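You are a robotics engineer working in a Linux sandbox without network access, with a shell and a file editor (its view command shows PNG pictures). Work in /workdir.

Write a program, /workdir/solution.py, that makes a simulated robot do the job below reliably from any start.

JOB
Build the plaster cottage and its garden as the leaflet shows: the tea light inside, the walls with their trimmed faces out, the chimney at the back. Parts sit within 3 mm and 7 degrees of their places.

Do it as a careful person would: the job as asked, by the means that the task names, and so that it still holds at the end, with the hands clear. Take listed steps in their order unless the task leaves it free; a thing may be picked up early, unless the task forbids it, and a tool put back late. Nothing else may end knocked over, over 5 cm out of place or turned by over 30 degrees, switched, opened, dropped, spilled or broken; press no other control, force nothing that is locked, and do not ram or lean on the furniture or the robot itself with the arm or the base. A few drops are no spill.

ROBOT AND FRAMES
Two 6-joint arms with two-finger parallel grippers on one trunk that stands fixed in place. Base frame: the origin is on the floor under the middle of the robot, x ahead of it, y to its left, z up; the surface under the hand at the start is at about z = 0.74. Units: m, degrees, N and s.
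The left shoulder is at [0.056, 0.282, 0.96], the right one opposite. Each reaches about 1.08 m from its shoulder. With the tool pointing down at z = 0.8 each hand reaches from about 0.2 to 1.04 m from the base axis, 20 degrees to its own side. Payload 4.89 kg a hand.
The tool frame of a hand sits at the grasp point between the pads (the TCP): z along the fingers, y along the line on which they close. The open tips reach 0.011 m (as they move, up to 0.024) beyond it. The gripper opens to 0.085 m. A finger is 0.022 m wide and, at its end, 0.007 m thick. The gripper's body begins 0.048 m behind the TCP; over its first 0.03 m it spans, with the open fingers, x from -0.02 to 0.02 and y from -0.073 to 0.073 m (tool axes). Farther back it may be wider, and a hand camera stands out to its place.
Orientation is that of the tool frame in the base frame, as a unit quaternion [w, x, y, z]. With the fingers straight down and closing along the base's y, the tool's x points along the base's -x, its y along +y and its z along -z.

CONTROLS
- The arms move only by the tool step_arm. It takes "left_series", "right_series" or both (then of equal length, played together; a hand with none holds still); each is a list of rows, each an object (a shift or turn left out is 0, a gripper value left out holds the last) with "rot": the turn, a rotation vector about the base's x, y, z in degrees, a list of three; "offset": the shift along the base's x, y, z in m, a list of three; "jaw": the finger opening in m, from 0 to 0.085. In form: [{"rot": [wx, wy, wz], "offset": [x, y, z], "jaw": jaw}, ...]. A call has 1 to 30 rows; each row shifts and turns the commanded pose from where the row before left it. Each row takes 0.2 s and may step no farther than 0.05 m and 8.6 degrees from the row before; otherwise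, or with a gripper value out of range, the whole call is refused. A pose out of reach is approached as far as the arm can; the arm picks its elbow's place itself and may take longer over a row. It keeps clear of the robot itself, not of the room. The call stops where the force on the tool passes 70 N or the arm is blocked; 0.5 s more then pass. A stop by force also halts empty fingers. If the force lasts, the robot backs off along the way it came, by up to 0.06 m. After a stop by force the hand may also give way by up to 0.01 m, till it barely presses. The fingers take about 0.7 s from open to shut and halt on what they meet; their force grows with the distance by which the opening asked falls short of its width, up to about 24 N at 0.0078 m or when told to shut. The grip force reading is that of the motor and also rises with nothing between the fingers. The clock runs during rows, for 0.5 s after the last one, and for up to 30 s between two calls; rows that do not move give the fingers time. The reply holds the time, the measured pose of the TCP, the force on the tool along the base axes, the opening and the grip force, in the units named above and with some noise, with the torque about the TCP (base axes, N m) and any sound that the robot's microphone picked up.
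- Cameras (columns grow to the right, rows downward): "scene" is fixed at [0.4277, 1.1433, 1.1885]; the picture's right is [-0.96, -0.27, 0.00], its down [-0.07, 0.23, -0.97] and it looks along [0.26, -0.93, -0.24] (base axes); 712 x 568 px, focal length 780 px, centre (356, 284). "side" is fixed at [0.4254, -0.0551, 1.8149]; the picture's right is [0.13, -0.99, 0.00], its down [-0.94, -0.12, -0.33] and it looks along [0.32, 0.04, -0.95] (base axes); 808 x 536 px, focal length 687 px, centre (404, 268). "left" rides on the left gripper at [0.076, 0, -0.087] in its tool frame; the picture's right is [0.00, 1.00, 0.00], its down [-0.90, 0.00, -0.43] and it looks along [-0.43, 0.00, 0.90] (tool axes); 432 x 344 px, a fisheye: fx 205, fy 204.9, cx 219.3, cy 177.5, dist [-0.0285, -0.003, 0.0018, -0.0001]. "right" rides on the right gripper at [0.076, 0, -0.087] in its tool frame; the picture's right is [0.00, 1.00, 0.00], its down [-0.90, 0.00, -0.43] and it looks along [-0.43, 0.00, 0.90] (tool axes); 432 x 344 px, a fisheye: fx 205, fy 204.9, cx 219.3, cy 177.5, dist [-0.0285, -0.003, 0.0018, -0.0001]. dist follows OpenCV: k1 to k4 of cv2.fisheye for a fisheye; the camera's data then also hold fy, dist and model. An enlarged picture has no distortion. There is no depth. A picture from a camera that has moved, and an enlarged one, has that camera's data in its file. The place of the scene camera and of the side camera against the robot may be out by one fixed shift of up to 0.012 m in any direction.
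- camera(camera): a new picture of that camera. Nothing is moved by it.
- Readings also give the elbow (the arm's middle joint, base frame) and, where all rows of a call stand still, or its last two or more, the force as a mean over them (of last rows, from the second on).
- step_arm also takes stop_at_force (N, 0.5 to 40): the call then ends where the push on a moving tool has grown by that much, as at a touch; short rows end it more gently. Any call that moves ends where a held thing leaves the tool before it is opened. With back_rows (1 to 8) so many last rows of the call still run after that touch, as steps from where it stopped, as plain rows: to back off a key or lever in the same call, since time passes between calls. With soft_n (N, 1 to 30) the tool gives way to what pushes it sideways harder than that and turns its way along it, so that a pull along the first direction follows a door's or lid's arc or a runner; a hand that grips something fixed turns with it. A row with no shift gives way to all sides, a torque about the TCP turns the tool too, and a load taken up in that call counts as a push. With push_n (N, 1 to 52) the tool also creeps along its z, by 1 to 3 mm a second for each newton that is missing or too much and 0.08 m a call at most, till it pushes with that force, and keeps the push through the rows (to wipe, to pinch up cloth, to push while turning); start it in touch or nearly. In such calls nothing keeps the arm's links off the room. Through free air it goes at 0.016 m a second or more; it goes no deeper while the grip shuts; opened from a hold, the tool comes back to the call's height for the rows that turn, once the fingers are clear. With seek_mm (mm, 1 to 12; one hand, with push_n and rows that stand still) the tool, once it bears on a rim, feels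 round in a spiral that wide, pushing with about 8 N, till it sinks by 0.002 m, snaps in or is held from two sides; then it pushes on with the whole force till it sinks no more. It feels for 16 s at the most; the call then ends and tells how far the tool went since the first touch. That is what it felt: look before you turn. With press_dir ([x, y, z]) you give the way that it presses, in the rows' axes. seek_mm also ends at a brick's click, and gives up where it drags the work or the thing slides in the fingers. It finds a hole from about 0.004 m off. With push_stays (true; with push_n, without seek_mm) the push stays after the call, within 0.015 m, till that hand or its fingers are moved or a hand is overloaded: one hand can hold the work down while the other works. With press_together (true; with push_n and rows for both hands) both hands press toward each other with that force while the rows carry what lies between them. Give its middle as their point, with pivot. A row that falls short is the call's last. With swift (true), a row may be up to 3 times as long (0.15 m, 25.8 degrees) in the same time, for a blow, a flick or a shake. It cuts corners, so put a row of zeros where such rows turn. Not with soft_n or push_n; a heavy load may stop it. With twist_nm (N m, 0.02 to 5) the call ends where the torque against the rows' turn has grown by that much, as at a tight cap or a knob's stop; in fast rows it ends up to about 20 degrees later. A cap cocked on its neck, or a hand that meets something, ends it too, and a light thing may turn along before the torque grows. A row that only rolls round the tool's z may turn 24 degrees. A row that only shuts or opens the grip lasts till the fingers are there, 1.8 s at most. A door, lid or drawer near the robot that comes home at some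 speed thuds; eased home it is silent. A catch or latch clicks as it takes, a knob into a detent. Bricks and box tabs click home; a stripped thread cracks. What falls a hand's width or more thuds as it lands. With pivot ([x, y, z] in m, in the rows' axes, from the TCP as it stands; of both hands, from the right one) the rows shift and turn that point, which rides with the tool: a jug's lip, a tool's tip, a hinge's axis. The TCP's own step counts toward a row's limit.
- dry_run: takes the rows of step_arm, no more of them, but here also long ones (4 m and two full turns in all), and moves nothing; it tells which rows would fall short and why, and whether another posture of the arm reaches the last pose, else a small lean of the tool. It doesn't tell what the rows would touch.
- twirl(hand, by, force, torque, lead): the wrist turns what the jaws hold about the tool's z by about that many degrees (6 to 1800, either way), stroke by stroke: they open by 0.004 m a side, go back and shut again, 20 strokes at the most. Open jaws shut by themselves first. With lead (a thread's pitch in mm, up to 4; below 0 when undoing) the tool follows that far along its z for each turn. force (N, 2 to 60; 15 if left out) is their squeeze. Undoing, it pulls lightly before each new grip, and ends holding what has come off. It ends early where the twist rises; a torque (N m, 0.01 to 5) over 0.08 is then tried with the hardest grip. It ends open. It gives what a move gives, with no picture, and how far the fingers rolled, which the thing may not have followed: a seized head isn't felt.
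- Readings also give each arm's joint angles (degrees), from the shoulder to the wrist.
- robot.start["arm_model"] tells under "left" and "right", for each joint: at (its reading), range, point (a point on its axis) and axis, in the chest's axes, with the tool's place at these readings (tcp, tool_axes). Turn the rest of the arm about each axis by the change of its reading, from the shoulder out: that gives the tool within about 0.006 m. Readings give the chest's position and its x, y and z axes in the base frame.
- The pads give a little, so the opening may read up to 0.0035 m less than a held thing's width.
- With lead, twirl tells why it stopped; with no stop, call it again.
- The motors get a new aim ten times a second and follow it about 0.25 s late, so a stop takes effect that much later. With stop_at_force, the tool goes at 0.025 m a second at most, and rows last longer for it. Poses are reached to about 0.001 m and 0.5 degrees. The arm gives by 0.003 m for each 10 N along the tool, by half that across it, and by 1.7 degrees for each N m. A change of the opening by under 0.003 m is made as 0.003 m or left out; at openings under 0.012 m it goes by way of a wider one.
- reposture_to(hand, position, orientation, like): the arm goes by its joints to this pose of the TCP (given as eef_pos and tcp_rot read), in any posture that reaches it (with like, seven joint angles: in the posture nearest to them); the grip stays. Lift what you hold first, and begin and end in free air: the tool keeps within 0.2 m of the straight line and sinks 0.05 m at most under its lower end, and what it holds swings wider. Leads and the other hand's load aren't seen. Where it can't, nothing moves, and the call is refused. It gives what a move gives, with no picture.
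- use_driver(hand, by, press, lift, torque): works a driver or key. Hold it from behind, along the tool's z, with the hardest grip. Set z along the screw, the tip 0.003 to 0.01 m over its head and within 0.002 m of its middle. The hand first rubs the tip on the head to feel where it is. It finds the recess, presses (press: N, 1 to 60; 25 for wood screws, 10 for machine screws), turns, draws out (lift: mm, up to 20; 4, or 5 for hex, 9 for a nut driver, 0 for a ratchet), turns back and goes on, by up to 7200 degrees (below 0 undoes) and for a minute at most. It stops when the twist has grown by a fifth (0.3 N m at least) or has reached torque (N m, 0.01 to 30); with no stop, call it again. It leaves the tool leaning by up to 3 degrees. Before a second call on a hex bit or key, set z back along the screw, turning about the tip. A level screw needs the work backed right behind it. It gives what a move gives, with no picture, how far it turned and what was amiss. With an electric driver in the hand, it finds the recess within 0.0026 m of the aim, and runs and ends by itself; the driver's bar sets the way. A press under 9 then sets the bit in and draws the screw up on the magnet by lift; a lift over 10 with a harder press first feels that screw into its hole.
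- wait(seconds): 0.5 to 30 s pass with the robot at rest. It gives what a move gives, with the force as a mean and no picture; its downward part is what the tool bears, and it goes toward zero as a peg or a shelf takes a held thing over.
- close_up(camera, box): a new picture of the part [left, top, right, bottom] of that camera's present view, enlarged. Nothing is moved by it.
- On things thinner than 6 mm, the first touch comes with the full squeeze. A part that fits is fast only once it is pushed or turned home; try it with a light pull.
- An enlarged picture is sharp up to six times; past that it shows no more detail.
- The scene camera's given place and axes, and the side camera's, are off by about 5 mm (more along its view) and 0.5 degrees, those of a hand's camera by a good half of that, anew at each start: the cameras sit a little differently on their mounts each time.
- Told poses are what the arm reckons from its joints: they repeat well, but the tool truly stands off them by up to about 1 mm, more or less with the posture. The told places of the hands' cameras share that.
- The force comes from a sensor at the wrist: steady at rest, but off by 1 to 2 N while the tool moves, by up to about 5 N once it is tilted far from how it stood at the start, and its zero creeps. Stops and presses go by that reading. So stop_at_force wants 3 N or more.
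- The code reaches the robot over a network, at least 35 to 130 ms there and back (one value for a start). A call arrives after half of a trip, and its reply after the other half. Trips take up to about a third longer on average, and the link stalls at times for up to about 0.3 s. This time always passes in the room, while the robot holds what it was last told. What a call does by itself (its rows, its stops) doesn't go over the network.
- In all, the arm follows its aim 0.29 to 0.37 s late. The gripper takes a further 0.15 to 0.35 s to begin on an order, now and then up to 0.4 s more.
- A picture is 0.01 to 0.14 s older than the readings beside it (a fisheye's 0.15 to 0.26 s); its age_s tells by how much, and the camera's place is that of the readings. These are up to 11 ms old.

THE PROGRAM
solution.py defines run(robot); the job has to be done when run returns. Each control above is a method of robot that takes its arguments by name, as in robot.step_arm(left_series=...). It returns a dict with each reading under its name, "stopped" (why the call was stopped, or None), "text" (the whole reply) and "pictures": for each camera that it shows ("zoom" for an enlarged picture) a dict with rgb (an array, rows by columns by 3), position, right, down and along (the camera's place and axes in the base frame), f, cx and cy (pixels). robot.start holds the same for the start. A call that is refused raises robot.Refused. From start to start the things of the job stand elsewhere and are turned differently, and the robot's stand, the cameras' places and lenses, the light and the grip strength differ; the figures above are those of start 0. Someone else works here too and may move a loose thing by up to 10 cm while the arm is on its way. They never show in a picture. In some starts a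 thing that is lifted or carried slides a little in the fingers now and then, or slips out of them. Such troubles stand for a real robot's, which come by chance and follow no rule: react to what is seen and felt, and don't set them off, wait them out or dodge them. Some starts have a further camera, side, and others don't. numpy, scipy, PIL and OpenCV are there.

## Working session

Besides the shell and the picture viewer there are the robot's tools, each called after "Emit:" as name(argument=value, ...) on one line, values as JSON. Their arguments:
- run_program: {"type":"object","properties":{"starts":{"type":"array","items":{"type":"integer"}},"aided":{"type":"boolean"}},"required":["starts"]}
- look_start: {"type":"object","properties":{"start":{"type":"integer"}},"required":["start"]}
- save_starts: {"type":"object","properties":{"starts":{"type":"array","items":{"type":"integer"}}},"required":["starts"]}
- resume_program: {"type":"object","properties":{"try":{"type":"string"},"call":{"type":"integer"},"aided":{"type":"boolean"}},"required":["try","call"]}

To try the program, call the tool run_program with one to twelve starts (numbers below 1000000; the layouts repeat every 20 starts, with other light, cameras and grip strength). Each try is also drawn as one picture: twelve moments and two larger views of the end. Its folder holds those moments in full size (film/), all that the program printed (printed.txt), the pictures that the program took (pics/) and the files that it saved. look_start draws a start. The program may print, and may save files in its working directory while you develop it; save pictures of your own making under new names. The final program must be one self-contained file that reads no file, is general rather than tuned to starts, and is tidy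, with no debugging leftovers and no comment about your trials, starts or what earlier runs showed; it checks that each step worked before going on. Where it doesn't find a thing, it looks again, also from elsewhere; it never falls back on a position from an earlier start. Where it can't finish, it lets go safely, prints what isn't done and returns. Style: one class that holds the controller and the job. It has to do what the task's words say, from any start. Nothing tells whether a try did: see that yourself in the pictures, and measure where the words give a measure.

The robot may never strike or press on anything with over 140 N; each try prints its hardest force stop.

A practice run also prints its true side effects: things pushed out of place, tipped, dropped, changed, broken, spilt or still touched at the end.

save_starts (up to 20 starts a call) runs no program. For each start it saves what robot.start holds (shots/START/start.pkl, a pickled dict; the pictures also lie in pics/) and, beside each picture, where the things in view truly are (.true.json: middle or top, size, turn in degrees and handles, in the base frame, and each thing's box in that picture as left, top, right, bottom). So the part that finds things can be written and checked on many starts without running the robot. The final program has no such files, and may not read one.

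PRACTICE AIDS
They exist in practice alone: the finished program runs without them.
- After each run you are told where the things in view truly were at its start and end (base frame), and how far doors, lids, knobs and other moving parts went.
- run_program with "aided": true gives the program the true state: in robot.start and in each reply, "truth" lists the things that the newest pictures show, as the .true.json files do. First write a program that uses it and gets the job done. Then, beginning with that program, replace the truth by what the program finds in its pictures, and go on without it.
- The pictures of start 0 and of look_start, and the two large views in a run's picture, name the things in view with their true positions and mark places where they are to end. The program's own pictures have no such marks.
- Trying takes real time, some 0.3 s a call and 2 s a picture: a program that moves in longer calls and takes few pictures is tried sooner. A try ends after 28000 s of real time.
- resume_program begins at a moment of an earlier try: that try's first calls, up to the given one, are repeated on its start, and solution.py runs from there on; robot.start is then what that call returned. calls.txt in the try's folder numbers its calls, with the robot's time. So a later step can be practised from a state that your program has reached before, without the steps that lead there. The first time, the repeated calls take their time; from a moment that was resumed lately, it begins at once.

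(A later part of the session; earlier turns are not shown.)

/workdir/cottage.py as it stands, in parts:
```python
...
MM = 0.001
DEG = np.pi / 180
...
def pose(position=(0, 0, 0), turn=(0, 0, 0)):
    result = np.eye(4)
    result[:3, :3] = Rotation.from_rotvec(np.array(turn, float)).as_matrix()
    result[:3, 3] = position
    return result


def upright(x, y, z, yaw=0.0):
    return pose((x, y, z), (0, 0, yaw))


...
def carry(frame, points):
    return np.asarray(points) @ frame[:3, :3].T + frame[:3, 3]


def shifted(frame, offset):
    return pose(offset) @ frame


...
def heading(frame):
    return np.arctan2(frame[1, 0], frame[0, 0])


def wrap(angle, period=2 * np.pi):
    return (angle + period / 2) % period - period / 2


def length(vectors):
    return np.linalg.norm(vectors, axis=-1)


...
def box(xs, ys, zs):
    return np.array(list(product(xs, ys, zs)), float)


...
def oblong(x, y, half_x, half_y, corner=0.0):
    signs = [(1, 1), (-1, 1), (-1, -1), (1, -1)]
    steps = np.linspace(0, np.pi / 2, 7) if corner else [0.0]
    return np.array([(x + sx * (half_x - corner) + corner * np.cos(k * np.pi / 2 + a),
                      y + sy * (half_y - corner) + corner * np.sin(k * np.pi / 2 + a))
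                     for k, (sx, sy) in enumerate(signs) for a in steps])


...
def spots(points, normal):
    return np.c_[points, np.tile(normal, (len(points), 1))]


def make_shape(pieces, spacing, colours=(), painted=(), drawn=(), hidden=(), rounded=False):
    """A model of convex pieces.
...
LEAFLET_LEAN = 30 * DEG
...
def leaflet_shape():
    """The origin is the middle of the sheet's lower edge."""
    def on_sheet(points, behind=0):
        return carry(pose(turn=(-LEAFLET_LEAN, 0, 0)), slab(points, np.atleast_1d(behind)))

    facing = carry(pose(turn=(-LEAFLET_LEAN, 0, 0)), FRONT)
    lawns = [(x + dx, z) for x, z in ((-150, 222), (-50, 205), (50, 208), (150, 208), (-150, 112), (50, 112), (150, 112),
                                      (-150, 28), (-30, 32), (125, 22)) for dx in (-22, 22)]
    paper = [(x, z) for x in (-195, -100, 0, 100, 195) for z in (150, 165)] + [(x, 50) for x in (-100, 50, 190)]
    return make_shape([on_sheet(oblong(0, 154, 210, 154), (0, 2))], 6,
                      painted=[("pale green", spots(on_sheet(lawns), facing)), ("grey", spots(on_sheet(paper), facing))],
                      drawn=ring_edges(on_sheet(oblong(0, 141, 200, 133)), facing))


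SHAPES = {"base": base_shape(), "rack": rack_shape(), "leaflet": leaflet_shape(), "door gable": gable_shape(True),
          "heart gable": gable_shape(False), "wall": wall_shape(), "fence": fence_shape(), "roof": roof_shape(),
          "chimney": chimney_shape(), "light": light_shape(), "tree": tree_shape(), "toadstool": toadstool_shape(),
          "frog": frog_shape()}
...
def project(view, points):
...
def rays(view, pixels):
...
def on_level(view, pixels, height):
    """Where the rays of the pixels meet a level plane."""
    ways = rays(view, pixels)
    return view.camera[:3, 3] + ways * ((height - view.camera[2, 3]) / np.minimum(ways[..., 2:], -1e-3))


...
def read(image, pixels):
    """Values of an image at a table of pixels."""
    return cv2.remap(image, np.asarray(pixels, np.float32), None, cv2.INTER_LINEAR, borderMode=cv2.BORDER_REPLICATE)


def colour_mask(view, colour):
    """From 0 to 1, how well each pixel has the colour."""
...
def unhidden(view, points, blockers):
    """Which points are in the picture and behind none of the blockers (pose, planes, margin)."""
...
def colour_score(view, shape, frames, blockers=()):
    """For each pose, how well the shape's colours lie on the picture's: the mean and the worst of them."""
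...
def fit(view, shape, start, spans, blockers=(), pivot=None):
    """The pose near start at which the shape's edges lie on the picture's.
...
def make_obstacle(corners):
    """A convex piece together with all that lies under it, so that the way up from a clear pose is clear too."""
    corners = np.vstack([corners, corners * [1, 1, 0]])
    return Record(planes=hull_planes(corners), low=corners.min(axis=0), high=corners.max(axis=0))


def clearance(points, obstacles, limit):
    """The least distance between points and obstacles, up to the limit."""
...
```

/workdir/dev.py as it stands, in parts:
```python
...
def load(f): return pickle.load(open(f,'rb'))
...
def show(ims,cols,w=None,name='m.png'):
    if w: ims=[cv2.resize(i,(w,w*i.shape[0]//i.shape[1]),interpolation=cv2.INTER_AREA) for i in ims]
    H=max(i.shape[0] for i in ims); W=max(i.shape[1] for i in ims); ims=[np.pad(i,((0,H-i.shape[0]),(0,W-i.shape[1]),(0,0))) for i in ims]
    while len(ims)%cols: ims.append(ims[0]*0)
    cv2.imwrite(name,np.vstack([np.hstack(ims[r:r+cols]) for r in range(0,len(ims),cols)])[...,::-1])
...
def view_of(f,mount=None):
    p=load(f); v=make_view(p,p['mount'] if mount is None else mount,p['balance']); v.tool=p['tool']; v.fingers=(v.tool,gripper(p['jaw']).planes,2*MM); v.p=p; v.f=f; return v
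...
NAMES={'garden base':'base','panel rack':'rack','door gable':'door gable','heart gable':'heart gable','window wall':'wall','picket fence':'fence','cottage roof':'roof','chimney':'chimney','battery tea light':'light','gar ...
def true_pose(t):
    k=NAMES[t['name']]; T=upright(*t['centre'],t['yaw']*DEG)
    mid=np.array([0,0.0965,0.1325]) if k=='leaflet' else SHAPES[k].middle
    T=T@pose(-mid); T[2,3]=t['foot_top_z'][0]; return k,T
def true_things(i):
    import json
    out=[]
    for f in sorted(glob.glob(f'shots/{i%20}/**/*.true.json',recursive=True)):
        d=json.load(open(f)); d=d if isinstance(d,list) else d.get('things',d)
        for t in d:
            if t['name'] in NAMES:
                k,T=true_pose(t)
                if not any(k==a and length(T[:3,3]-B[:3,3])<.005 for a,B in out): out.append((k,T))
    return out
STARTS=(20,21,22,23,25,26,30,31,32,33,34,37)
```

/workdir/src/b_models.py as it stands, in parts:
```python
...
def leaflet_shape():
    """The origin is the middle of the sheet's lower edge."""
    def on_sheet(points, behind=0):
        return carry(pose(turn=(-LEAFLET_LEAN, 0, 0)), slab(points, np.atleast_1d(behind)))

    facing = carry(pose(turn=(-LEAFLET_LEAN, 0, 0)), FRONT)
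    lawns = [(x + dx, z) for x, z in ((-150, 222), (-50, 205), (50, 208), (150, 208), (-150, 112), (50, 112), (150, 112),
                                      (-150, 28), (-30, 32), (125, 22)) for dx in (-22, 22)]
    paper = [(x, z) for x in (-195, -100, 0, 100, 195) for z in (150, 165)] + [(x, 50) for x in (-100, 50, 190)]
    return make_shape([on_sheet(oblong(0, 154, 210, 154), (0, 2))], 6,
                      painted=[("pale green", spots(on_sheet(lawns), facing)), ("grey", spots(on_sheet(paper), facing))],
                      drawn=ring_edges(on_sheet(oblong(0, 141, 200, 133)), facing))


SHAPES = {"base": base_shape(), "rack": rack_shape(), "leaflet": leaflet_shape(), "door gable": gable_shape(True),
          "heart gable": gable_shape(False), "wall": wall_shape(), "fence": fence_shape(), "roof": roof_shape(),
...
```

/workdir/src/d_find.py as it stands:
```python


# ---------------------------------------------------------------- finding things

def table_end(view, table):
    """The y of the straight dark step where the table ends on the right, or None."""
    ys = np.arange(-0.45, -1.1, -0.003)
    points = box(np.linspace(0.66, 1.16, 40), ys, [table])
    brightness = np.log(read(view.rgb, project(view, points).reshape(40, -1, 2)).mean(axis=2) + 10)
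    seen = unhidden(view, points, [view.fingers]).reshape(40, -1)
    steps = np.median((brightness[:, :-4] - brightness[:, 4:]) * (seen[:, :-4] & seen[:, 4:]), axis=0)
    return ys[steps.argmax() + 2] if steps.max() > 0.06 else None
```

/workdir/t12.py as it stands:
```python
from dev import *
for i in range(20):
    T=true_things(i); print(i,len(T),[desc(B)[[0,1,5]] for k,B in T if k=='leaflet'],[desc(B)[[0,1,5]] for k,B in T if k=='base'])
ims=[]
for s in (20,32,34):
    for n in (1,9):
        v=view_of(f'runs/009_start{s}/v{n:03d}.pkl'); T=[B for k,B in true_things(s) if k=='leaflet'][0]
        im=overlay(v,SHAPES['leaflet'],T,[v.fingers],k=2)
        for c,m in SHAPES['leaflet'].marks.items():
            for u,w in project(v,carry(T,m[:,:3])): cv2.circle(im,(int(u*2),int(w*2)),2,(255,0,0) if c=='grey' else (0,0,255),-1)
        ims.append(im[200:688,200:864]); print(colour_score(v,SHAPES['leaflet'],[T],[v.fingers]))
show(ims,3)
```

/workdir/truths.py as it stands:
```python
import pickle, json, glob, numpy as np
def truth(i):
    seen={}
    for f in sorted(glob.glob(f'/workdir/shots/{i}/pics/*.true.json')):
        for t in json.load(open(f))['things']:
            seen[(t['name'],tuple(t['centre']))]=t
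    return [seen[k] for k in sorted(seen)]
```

View /workdir/m.png

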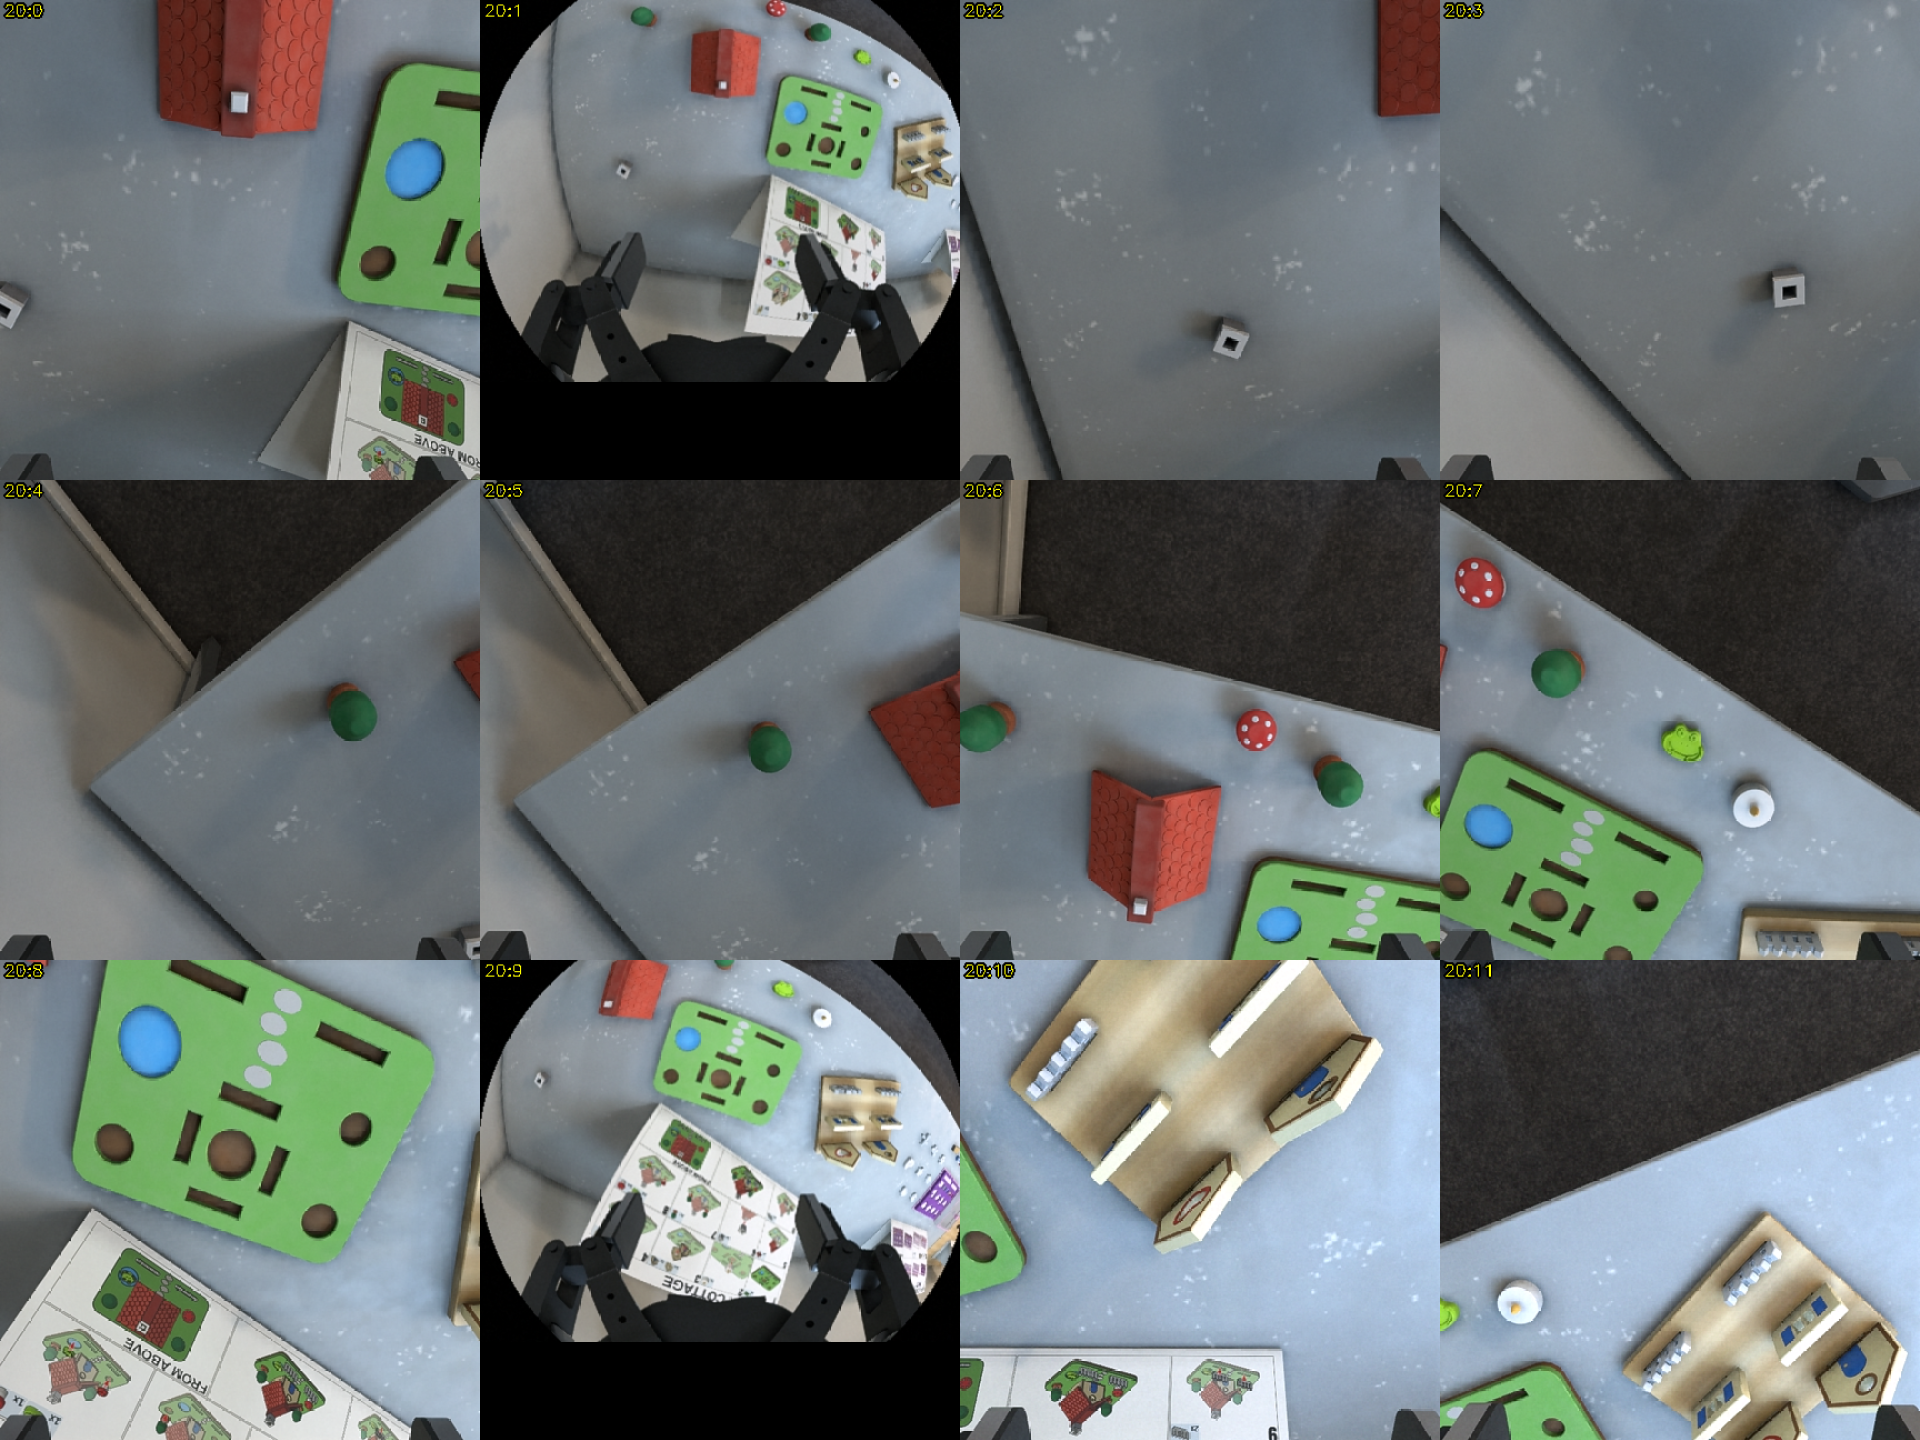

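```bash
cd /workdir && python3 -c "
from truths import *
for i in (0,1,6): print(sorted(set(t['name'] for t in truth(i))))
print([t for t in truth(0) if 'leaf' in t['name']])
"; grep -rl leaflet runs/009_start20 --include=*.txt --include=*.json | head; python3 - <<'E'
from dev import *
for s in STARTS:
    seen={}
    for n in range(12):
        for t in load(f'runs/009_start{s}/v{n:03d}.pkl')['truth']:
            if 'leaf' in t['name']: seen[str(t)]=1
    print(s,list(seen))
E
```

```text
['battery tea light', 'chimney', 'cottage roof', 'door gable', 'garden base', 'garden tree', 'gift bow cast', 'heart gable', 'panel rack', 'picket fence', 'pond frog', 'toadstool', 'window wall']
['battery tea light', 'chimney', 'cottage roof', 'door gable', 'garden base', 'garden tree', 'gift bow cast', 'heart gable', 'picket fence', 'pond frog', 'toadstool', 'window wall']
['battery tea light', 'chimney', 'cottage roof', 'door gable', 'garden base', 'garden tree', 'gift bow cast', 'gift heart cast', 'heart gable', 'picket fence', 'pond frog', 'toadstool', 'window wall']
[]
20 ["{'name': 'leaflet', 'centre': [1.089, -0.002, 0.873], 'size': [0.42, 0.193, 0.265], 'yaw': -105.0, 'tilt': 0, 'foot_top_z': [0.74, 1.005]}"]
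21 ["{'name': 'leaflet', 'centre': [1.138, -0.191, 0.873], 'size': [0.42, 0.193, 0.265], 'yaw': -83.0, 'tilt': 0, 'foot_top_z': [0.74, 1.005]}"]
22 ["{'name': 'leaflet', 'centre': [1.005, -0.185, 0.873], 'size': [0.42, 0.193, 0.265], 'yaw': -96.0, 'tilt': 0, 'foot_top_z': [0.74, 1.005]}"]
23 ["{'name': 'leaflet', 'centre': [1.01, -0.125, 0.873], 'size': [0.42, 0.193, 0.265], 'yaw': -81.0, 'tilt': 0, 'foot_top_z': [0.74, 1.005]}"]
25 ["{'name': 'leaflet', 'centre': [1.1, -0.237, 0.873], 'size': [0.42, 0.193, 0.265], 'yaw': -86.0, 'tilt': 0, 'foot_top_z': [0.74, 1.005]}"]
26 ["{'name': 'leaflet', 'centre': [0.979, -0.151, 0.873], 'size': [0.42, 0.193, 0.265], 'yaw': -88.0, 'tilt': 0, 'foot_top_z': [0.74, 1.005]}"]
30 ["{'name': 'leaflet', 'centre': [1.092, -0.215, 0.873], 'size': [0.42, 0.193, 0.265], 'yaw': -100.0, 'tilt': 0, 'foot_top_z': [0.74, 1.005]}"]
31 ["{'name': 'leaflet', 'centre': [1.074, -0.304, 0.873], 'size': [0.42, 0.193, 0.265], 'yaw': -98.0, 'tilt': 0, 'foot_top_z': [0.74, 1.005]}"]
32 ["{'name': 'leaflet', 'centre': [1.116, -0.164, 0.873], 'size': [0.42, 0.193, 0.265], 'yaw': -89.0, 'tilt': 0, 'foot_top_z': [0.74, 1.005]}"]
33 ["{'name': 'leaflet', 'centre': [1.046, 0.008, 0.873], 'size': [0.42, 0.193, 0.265], 'yaw': -90.0, 'tilt': 0, 'foot_top_z': [0.74, 1.005]}"]
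34 ["{'name': 'leaflet', 'centre': [1.117, -0.152, 0.873], 'size': [0.42, 0.193, 0.265], 'yaw': -96.0, 'tilt': 0, 'foot_top_z': [0.74, 1.005]}"]
37 ["{'name': 'leaflet', 'centre': [0.976, -0.16, 0.873], 'size': [0.42, 0.193, 0.265], 'yaw': -105.0, 'tilt': 0, 'foot_top_z': [0.74, 1.005]}"]
```

```bash
cd /workdir && python3 - <<'E'
import re
s=open('dev.py').read()
a=s.index('def true_things(i)')
s=s[:a]+'''def true_things(i):
    from truths import truth
    seen=truth(i%20)
    for f in glob.glob(f'runs/0??_start{i%20+20}/v00[19].pkl')[:2]: seen=seen+(load(f)['truth'] or [])
    out=[]
    for t in seen:
        if t['name'] in NAMES:
            k,T=true_pose(t)
            if not any(k==a and length(T[:3,3]-B[:3,3])<.005 for a,B in out): out.append((k,T))
    return out
STARTS=(20,21,22,23,25,26,30,31,32,33,34,37)
'''
open('dev.py','w').write(s)
E
sed -i 's/^for i in range(20):/for i in STARTS:/' t12.py; python3 t12.py
```

```text
20 16 [array([ 995.79,   22.98, -105.  ])] [array([825., -91., -87.])]
21 16 [array([1042.22, -202.76,  -83.  ])] [array([ 868., -186.,   96.])]
22 16 [array([ 909.03, -174.91,  -96.  ])] [array([ 756., -179.,  -76.])]
23 16 [array([ 914.69, -140.1 ,  -81.  ])] [array([ 764., -179.,   89.])]
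25 16 [array([1003.74, -243.73,  -86.  ])] [array([ 875., -189.,  -93.])]
26 15 [array([ 882.56, -154.37,  -88.  ])] [array([725., -13.,  -2.])]
30 16 [array([ 996.97, -198.24, -100.  ])] [array([ 834., -211.,  -90.])]
31 16 [array([ 978.44, -290.57,  -98.  ])] [array([ 820., -218.,  -86.])]
32 16 [array([1019.51, -165.68,  -89.  ])] [array([ 825., -122.,  -89.])]
33 16 [array([949.5,   8. , -90. ])] [array([788., -72., 118.])]
34 16 [array([1021.03, -141.91,  -96.  ])] [array([ 856., -244.,  -86.])]
37 16 [array([ 882.79, -135.02, -105.  ])] [array([ 692., -237.,  -84.])]
(array([0.75]), array([0.51]))
(array([0.81]), array([0.63]))
(array([0.87]), array([0.75]))
(array([0.84]), array([0.69]))
(array([1.]), array([0.99]))
(array([0.98]), array([0.96]))
```

View /workdir/m.png

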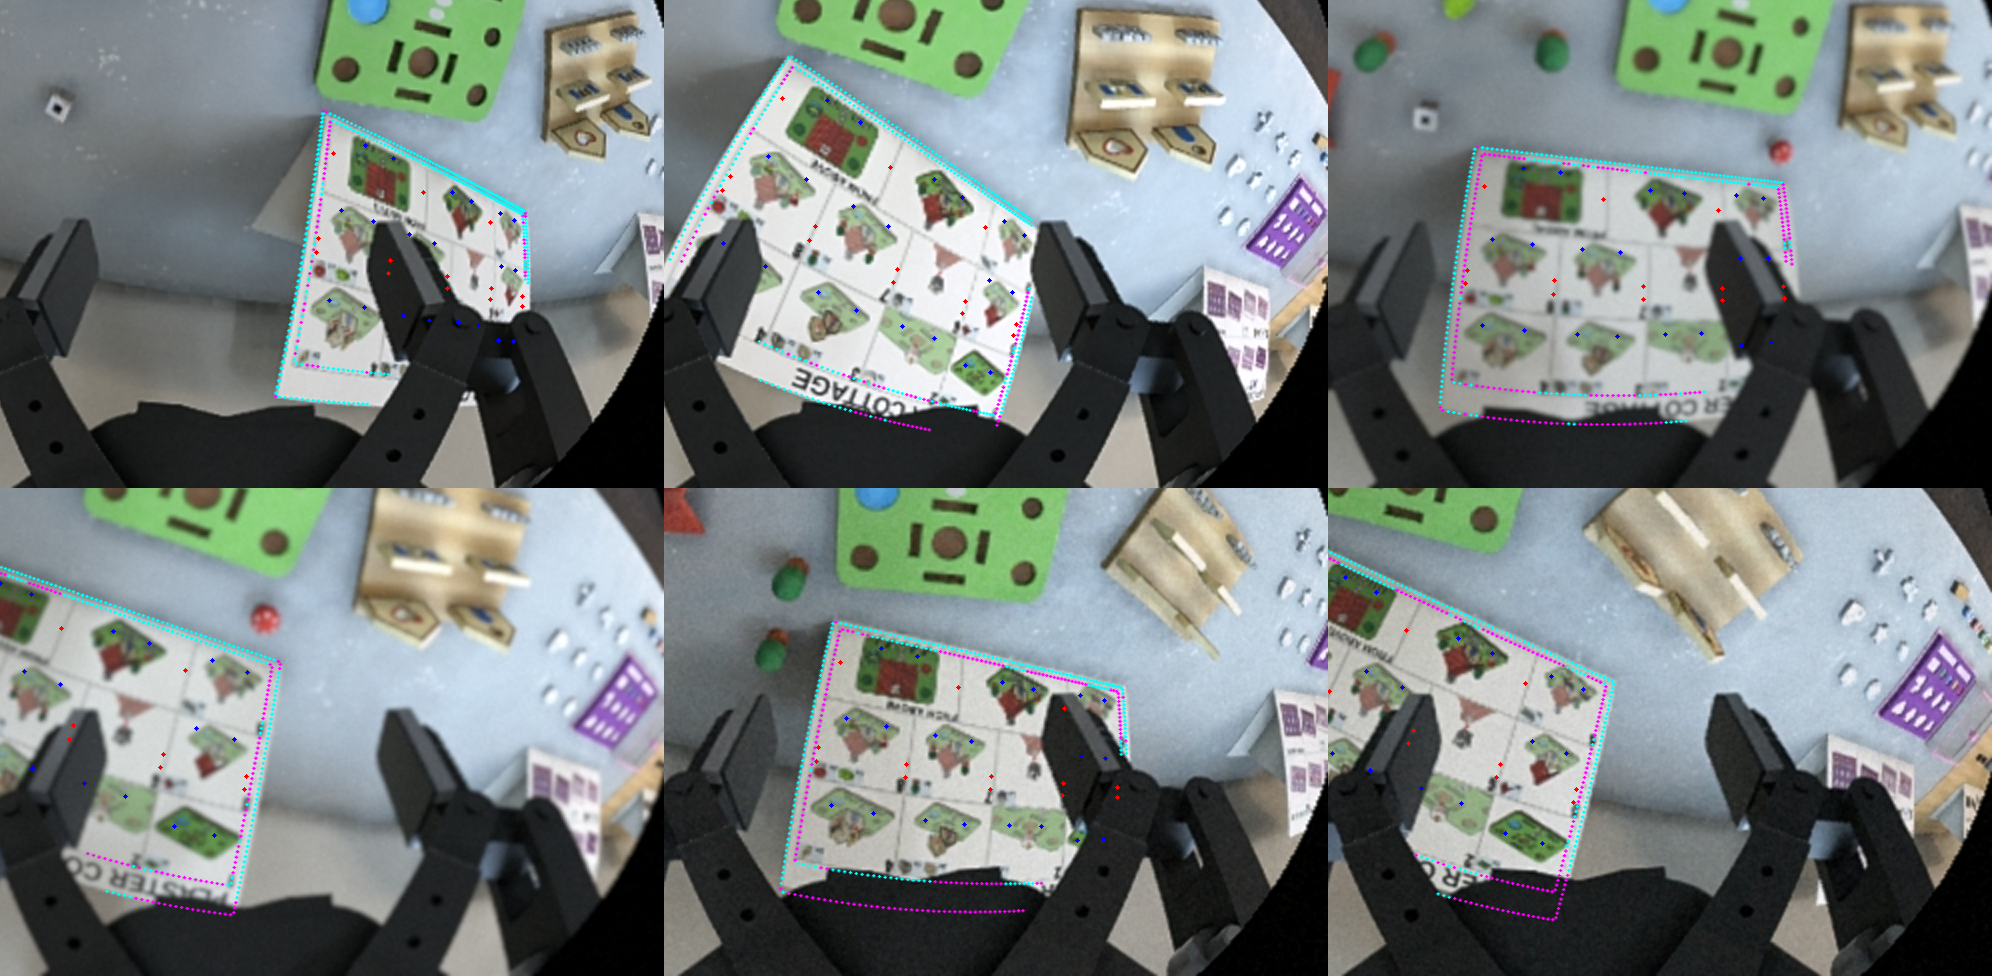

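```bash
cd /workdir && cat > t12.py <<'E'
from dev import *
X,Z=np.meshgrid(np.arange(-210,210,.5),np.arange(308,0,-.5)); P=carry(pose(turn=(-LEAFLET_LEAN,0,0)),np.c_[X.ravel(),0*X.ravel(),Z.ravel()])*MM
acc=[];G=[];R=[]
for s in STARTS:
    for n in (1,9):
        v=view_of(f'runs/009_start{s}/v{n:03d}.pkl'); T=[B for k,B in true_things(s) if k=='leaflet'][0]
        f=fit(v,SHAPES['leaflet'],T,[.01,.01,0,0,0,2*DEG],[v.fingers]); 
        W=carry(f.pose,P); px=project(v,W).reshape(*X.shape,2); ok=unhidden(v,W[::1],[v.fingers]).reshape(X.shape)
        im=read(v.rgb,px); im[~ok]=np.nan; acc.append(im)
        g=read(colour_mask(v,'pale green'),px); g[~ok]=np.nan; G.append(g)
im=np.nan_to_num(np.nanmedian(acc,0)).clip(0,255).astype(np.uint8); g=(np.nan_to_num(np.nanmean(G,0))*255).astype(np.uint8); g=np.dstack([g]*3)
for I in (im,g):
  for x in range(-200,201,50): cv2.line(I,((x+210)*2,0),((x+210)*2,616),(0,0,255),1); cv2.putText(I,str(x),((x+210)*2,12),0,.4,(255,0,0))
  for z in range(0,301,50): cv2.line(I,(0,(308-z)*2),(840,(308-z)*2),(0,0,255),1); cv2.putText(I,str(z),(0,(308-z)*2),0,.4,(255,0,0))
show([im,g],2)
E
python3 t12.py 2>&1 | grep -v Warn
```

```text
(no output)
```

View /workdir/m.png

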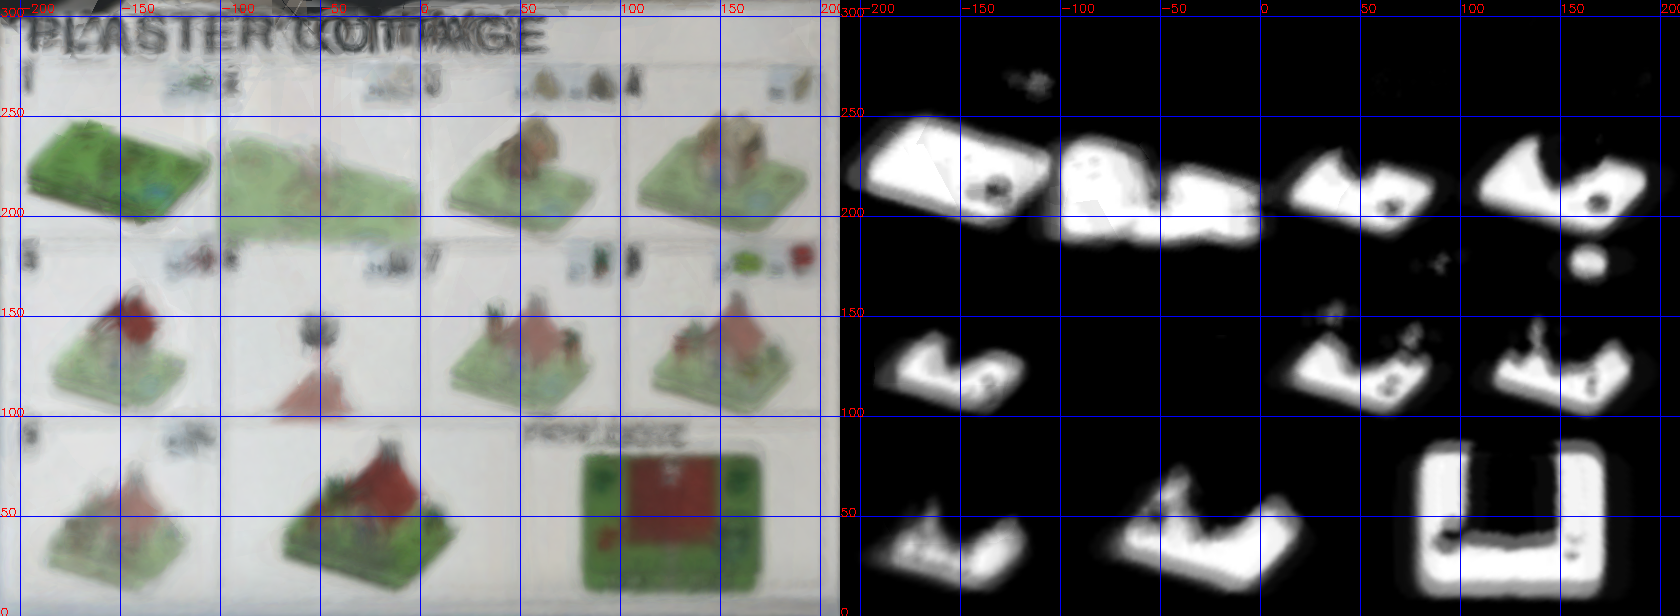

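```bash
cd /workdir && python3 - <<'E'
s=open('src/b_models.py').read()
a=s.index('    lawns = [(x + dx'); b=s.index('SHAPES = {')
s=s[:a]+'''    lawns = [(x + dx, z + dz) for x, z in ((-148, 215), (-52, 198), (52, 204), (154, 204), (-147, 113), (53, 113), (153, 113),
                                           (-147, 23), (-20, 28), (125, 22)) for dx, dz in ((-22, 10), (0, 0), (22, 10))]
    paper = [(x, z) for x in (-100, 0, 100) for z in (95, 125, 160, 255)] + [(-50, 125), (-95, 40), (50, 40), (195, 50)]
    figures = (("pale green", lawns), ("not pale green", paper), ("red", [(115, 60), (135, 60), (-20, 60), (-142, 148)]))
    return make_shape([on_sheet(oblong(0, 154, 210, 154), (0, 2))], 6,
                      painted=[(colour, spots(on_sheet(points), facing)) for colour, points in figures])


'''+s[b:]
open('src/b_models.py','w').write(s)
s=open('src/d_find.py').read()
s=s.replace('''finding things

''','''finding things

# What gives each kind away: a colour, its height (mm) and the least and most area of its patch (mm squared).
CLUES = {"base": ("green", 16, 9000, 60000), "rack": ("wood", 25, 9000, 80000), "leaflet": ("red", 52, 600, 4000),
         "roof": ("red", 40, 3000, 22000), "tree": ("leaf", 42, 400, 2400), "toadstool": ("red", 30, 300, 1500),
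         "frog": ("lime", 8, 250, 1500), "light": ("amber", 26, 8, 250), "chimney": ("dark", 25, 30, 400)}
# The least turn after which a kind looks the same again; 0 for round ones.
PERIODS = {"light": 0, "tree": 0, "toadstool": 0, "chimney": 90 * DEG}


def period(kind):
    return PERIODS.get(kind, 360 * DEG)


def patches(view, colour, height, least, most):
    """Where patches of the colour with a fitting area lie, taken to be at that height."""
    mask = (colour_mask(view, colour) > 0.5).astype(np.uint8)
    _, _, figures, middles = cv2.connectedComponentsWithStats(mask)
    corners = on_level(view, middles[1:, None] + [(0, 0), (1, 0), (0, 1)], height)
    slant = np.abs(rays(view, middles[1:])[:, 2])
    areas = figures[1:, 4] * length(np.cross(corners[:, 1] - corners[:, 0], corners[:, 2] - corners[:, 0])) * slant
    return corners[(areas > least) & (areas < most) & (slant > 0.3), 0]


def scan(view, shape, anchor, point, yaws, reach, blockers):
    """For each yaw the upright pose with the best colours that has the shape's anchor near the point; best first."""
    frames = np.array([shifted(upright(0, 0, 0, yaw) @ pose(-anchor), point) for yaw in yaws])
    for scope in (reach, reach / 3):
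        steps = np.linspace(-scope, scope, 7)
        offsets = box(steps, steps, [0])
        tried = np.repeat(frames[:, None], len(offsets), axis=1)
        tried[..., :3, 3] += offsets
        scores = colour_score(view, shape, tried.reshape(-1, 4, 4), blockers)[0].reshape(len(frames), -1)
        weights = np.exp((scores - scores.max(axis=1, keepdims=True)) / 0.01)
        frames[:, :3, 3] += weights @ offsets / weights.sum(axis=1, keepdims=True)
    return frames[np.argsort(-scores.max(axis=1))]


def judge(view, kind, frame, shift, turn, blockers):
    """Fits a thing that stands on a level and rates its edges and colours together, from 0 to 1."""
    shape = SHAPES[kind]
    found = fit(view, shape, frame, [shift, shift, 0, 0, 0, turn if period(kind) else 0], blockers)
    mean, worst = colour_score(view, shape, [found.pose], blockers)
    found.merit = found.share * (mean[0] + worst[0]) / 2
    found.whole = unhidden(view, carry(found.pose, shape.points[::3]), blockers).mean()
    return found


def search(view, kind, table, blockers, wanted):
    """Things of this kind that stand on the table in the view, best first; wanted tells where to consider them."""
    colour, height, least, most = CLUES[kind]
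    shape, results = SHAPES[kind], []
    anchor = np.array([0.125, 0.03, height * MM] if kind == "leaflet" else [0, 0, height * MM])
    step = 30 * DEG if shape.radius < 0.1 else 15 * DEG
    yaws = np.arange(0, period(kind) or step, step)
    for point in filter(wanted, patches(view, colour, table + height * MM, least * MM ** 2, most * MM ** 2)):
        frames = scan(view, shape, anchor, point, yaws, min(shape.radius / 3, 0.045), blockers)
        means, worsts = colour_score(view, shape, frames, blockers)
        tries = [judge(view, kind, frame, min(shape.radius / 5, 0.02), step * 0.7, blockers)
                 for frame in frames[(means > means.max() - 0.12) & (worsts > 0.3)][:6]]
        results += sorted(tries, key=lambda found: -found.merit)[:1]
    return sorted(results, key=lambda found: -found.merit)


''')
open('src/d_find.py','w').write(s)
E
cat > t13.py <<'E'
from dev import *
import sys
kinds=sys.argv[1].split(','); ns=eval(sys.argv[2])
for s in STARTS:
    T=true_things(s); out=[]
    for kind in kinds:
        t0=time.time(); good=[];bad=[]
        for n in ns:
            v=view_of(f'runs/009_start{s}/v{n:03d}.pkl')
            for f in search(v,kind,.74,[v.fingers],lambda p:.4<p[0]<1.25 and -.9<p[1]<.4):
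                e=[(length((f.pose-B)[:2,3])*1000,wrap(heading(f.pose)-heading(B),period(kind) or 1e-9)/DEG) for k,B in T if k==kind]
                e=min(e) if e else (0,0)
                (good if e[0]<25 and abs(e[1])<20 else bad).append(f'{n}:{f.merit:.2f}/{f.whole:.1f}({e[0]:.0f},{e[1]:.0f})')
        print(s,kind,f'{time.time()-t0:.1f}s',' '.join(good),'| BAD',' '.join(bad))
E
python3 t13.py leaflet "(1,9)"; python3 t13.py base "(1,9)"; python3 t13.py rack "(1,9,10,11)"
```

```text
20 leaflet 0.7s 1:0.88/0.7(6,-1) 9:0.61/0.7(5,-1) | BAD 
21 leaflet 0.9s 1:0.78/0.5(3,1) 9:0.82/0.8(1,-0) | BAD 
22 leaflet 1.1s 1:0.82/0.7(2,0) 9:0.87/0.9(1,-0) | BAD 
23 leaflet 0.8s 1:0.70/0.8(4,0) 9:0.68/0.9(10,0) | BAD 
25 leaflet 0.6s 1:0.69/0.6(5,-0) 9:0.85/0.9(6,-1) | BAD 
26 leaflet 0.7s 1:0.68/0.8(2,0) 9:0.79/0.9(5,-1) | BAD 
30 leaflet 0.7s 1:0.69/0.6(8,-0) 9:0.84/0.8(5,-0) | BAD 
31 leaflet 0.8s 1:0.70/0.8(8,0) 9:0.77/0.8(12,0) | BAD 
32 leaflet 0.6s 1:0.70/0.8(3,-0) 9:0.56/0.8(4,-0) | BAD 
33 leaflet 0.6s 1:0.86/0.8(3,1) 9:0.78/0.7(4,0) | BAD 
34 leaflet 0.8s 1:0.73/0.8(4,0) 9:0.76/0.9(3,0) | BAD 
37 leaflet 0.6s 1:0.70/0.8(2,-0) 9:0.69/0.9(2,-0) | BAD 
20 base 3.4s 1:0.91/1.0(2,-1) 9:0.97/1.0(0,-1) | BAD 
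21 base 4.1s 1:0.88/1.0(3,0) 9:0.86/1.0(2,0) | BAD 
22 base 3.0s 1:0.98/1.0(1,-1) 9:0.96/1.0(2,-0) | BAD 
23 base 3.0s 1:0.97/1.0(6,-0) 9:0.97/0.9(7,-1) | BAD 
25 base 3.0s 1:0.90/1.0(4,-0) 9:0.95/1.0(5,-0) | BAD 
26 base 3.0s 1:0.73/1.0(3,-0) 9:0.96/1.0(3,-0) | BAD 
30 base 3.2s 1:0.93/1.0(4,-0) 9:0.93/1.0(4,0) | BAD 
31 base 3.1s 1:0.95/1.0(3,0) 9:0.96/1.0(1,0) | BAD 
32 base 3.1s 1:0.85/1.0(4,1) 9:0.93/1.0(1,1) | BAD 
33 base 3.1s 1:0.86/1.0(3,-0) 9:0.97/1.0(2,-0) | BAD 
34 base 3.4s 1:0.96/1.0(6,-0) 9:0.96/1.0(5,0) | BAD 
37 base 2.9s 1:0.94/0.9(1,1) 9:0.95/0.5(3,1) | BAD 
20 rack 5.3s 11:0.42/0.9(4,-1) | BAD 1:0.47/1.0(7,179) 9:0.53/1.0(3,179) 10:0.55/0.8(4,179)
21 rack 4.8s 1:0.61/1.0(7,0) 10:0.65/0.7(0,-0) 11:0.67/0.6(2,0) | BAD 9:0.57/1.0(5,-180)
22 rack 4.2s 11:0.63/0.9(5,-0) | BAD 1:0.64/1.0(3,180) 9:0.65/1.0(1,180)
23 rack 4.4s 9:0.59/1.0(7,0) | BAD 1:0.57/1.0(6,-180) 11:0.59/1.0(1,-180)
25 rack 5.0s 1:0.63/1.0(5,0) 9:0.69/1.0(5,0) 11:0.48/0.8(5,-0) | BAD 10:0.71/0.4(4,180)
26 rack 5.3s 1:0.60/1.0(0,0) 9:0.59/1.0(0,0) 10:0.55/0.6(0,0) 11:0.46/0.8(0,0) | BAD 
30 rack 5.0s 11:0.70/0.6(2,-0) | BAD 1:0.58/1.0(4,180) 9:0.59/1.0(5,180) 10:0.61/0.8(4,180)
31 rack 4.7s 1:0.64/1.0(6,-1) 9:0.64/1.0(5,-0) 11:0.65/0.6(6,-0) | BAD 10:0.46/0.6(25,90)
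32 rack 5.2s 9:0.51/1.0(3,-1) 11:0.47/0.8(0,-0) | BAD 1:0.30/1.0(28,-1) 10:0.60/0.8(3,180)
33 rack 3.9s 9:0.66/1.0(3,0) | BAD 1:0.45/0.9(6,168) 11:0.55/1.0(1,-179)
34 rack 4.9s 1:0.59/1.0(6,-0) 9:0.67/1.0(5,-0) 11:0.61/0.6(7,-1) | BAD 10:0.56/0.6(3,180)
37 rack 3.9s 9:0.63/0.9(2,-0) | BAD 1:0.41/1.0(2,180) 11:0.67/0.9(6,180)
```

```bash
cd /workdir && sed -i 's/"chimney": 90 \* DEG}/"chimney": 90 * DEG, "rack": 180 * DEG}/' src/d_find.py && cat > t14.py <<'E'
from dev import *
import sys
kinds=sys.argv[1].split(','); ns=eval(sys.argv[2])
for kind in kinds:
  t0=time.time(); G=[];Bd=[]
  for s in STARTS:
    T=true_things(s); best={}
    big=[(k,B) for k,B in T if k in('base','rack','leaflet','roof','door gable','heart gable','wall','fence') and k!=kind]
    obs=[make_obstacle(carry(B,p)) for k,B in big for p in SHAPES[k].pieces]
    for n in ns:
        v=view_of(f'runs/009_start{s}/v{n:03d}.pkl')
        bl=[v.fingers]+[(B,SHAPES[k].planes,2*MM) for k,B in big]
        def wanted(p):
            q=np.array([[p[0],p[1],.745]])
            return .4<p[0]<1.25 and -.9<p[1]<.4 and clearance(q,obs,.02)>.008 and unhidden(v,p[None],bl)[0]
        for f in search(v,kind,.74,bl,wanted):
            e=[(length((f.pose-B)[:2,3])*1000,wrap(heading(f.pose)-heading(B),period(kind) or 1e-9)/DEG,j) for j,(k,B) in enumerate(T) if k==kind]
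            e=min(e)
            if e[0]<20 and abs(e[1])<20: best.setdefault(e[2],[]).append((round(f.merit,2),round(f.whole,1)))
            elif f.merit>.2: Bd.append(f'{s}:{n}:{f.merit:.2f}/{f.whole:.1f}({e[0]:.0f},{e[1]:.0f})')
    for j,(k,B) in enumerate(T):
        if k==kind: G.append(f'{s}:'+','.join(f'{m:.2f}' + ('' if w>.9 else f'/{w}') for m,w in sorted(best.get(j,[]))[::-1][:3]))
  print(kind,f'{time.time()-t0:.1f}s',' '.join(G),'\n   BAD',' '.join(Bd))
E
python3 t14.py roof,tree,toadstool,frog,light,chimney "(0,2,3,4,5,6,7,8,10,11)"
```

```text
roof 181.3s 20:0.80 21:0.84 22: 23:0.68/0.7,0.27/0.7,0.19/0.8 25:0.72/0.9,0.69/0.6 26:0.90/0.5,0.87 30:0.83,0.82/0.9 31: 32:0.76,0.75 33:0.84,0.82/0.6 34:0.82,0.82,0.49/0.5 37: 
   BAD 20:0:0.38/0.7(24,-1) 21:5:0.23/0.5(24,180) 21:6:0.21/0.4(22,-96) 22:4:0.21/1.0(0,-180) 22:5:0.32/1.0(29,-180) 23:4:0.49/0.4(6,-180) 25:2:0.36/1.0(28,180) 25:3:0.58/0.2(3,90) 31:2:0.23/0.4(47,-180) 31:5:0.41/1.0(23,180) 31:6:0.29/0.6(28,-1) 33:3:0.38/0.8(27,0) 37:4:0.36/1.0(25,-179) 37:5:0.25/0.9(46,-178)
tree 9.0s 20:0.95,0.88 20:0.88,0.88,0.86/0.9 21:0.89,0.83 21:0.98,0.90,0.85 22:0.91,0.87 22:0.88,0.87 23:0.98,0.90,0.89/0.6 23:0.95,0.85 25:0.88,0.87 25:0.86/0.8,0.85,0.84 26:0.97,0.86/0.5 26:0.86,0.85 30:0.89,0.80 30:0.94,0.87,0.82 31:0.98,0.88 31:0.89,0.86 32:0.87 32:0.85,0.82 33:0.93,0.84/0.6 33:0.92,0.90,0.88 34:0.84,0.83 34:0.87,0.86 37:0.82,0.81 37:0.98/0.9,0.82,0.81 
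   BAD 
toadstool 4.8s 20:0.82,0.77 21:0.71/0.5,0.68 22:0.83,0.81,0.79 23:0.89,0.86 25:0.73,0.72 26:0.72 30:0.74,0.60 31:0.76,0.67 32:0.55,0.54 33:0.81,0.73 34:0.78,0.76 37:0.80 
   BAD 33:5:0.48/0.4(374,0)
frog 79.1s 20:0.81/0.3,0.78 21:0.96/0.4,0.68 22:0.80,0.70 23:0.82 25:0.73,0.72,0.65/0.7 26:0.85,0.71 30:0.91/0.5,0.86/0.9,0.79 31:0.91,0.69 32:0.90,0.80,0.72 33:0.84,0.72 34:0.88 37:0.90,0.85,0.70 
   BAD 34:4:0.72/0.5(8,180)
light 22.1s 20:0.62,0.44 21:0.53,0.41 22:0.55,0.54/0.8 23:0.61,0.58 25:0.62/0.9,0.56,0.49 26:0.61,0.45 30:0.50/0.4,0.47 31:0.72,0.58 32:0.58,0.44 33:0.66,0.50 34:0.75/0.7,0.51 37:0.63,0.52 
   BAD 
chimney 35.5s 20:0.83,0.81/0.6,0.73 21:0.77,0.75 22:0.97/0.8,0.93,0.84/0.6 23:0.76,0.74 25:0.65,0.65,0.22 26:0.96,0.80,0.75 30:0.72,0.72,0.63 31:0.74,0.72,0.24 32:0.75,0.75,0.65 33:0.98/0.6,0.96,0.95/0.4 34:0.75,0.66/0.7 37:0.87,0.80,0.77 
   BAD 20:7:0.22/1.0(435,26) 22:2:0.22/1.0(65,-27) 22:5:0.27/1.0(26,-1) 23:4:0.40/1.0(464,4) 23:5:0.38/1.0(464,5) 30:4:0.23/1.0(417,-33) 31:5:0.21/1.0(193,28) 32:4:0.26/1.0(430,5) 33:0:0.34/1.0(20,-3) 33:2:0.23/0.7(21,-1) 33:3:0.36/0.8(21,-0)
```

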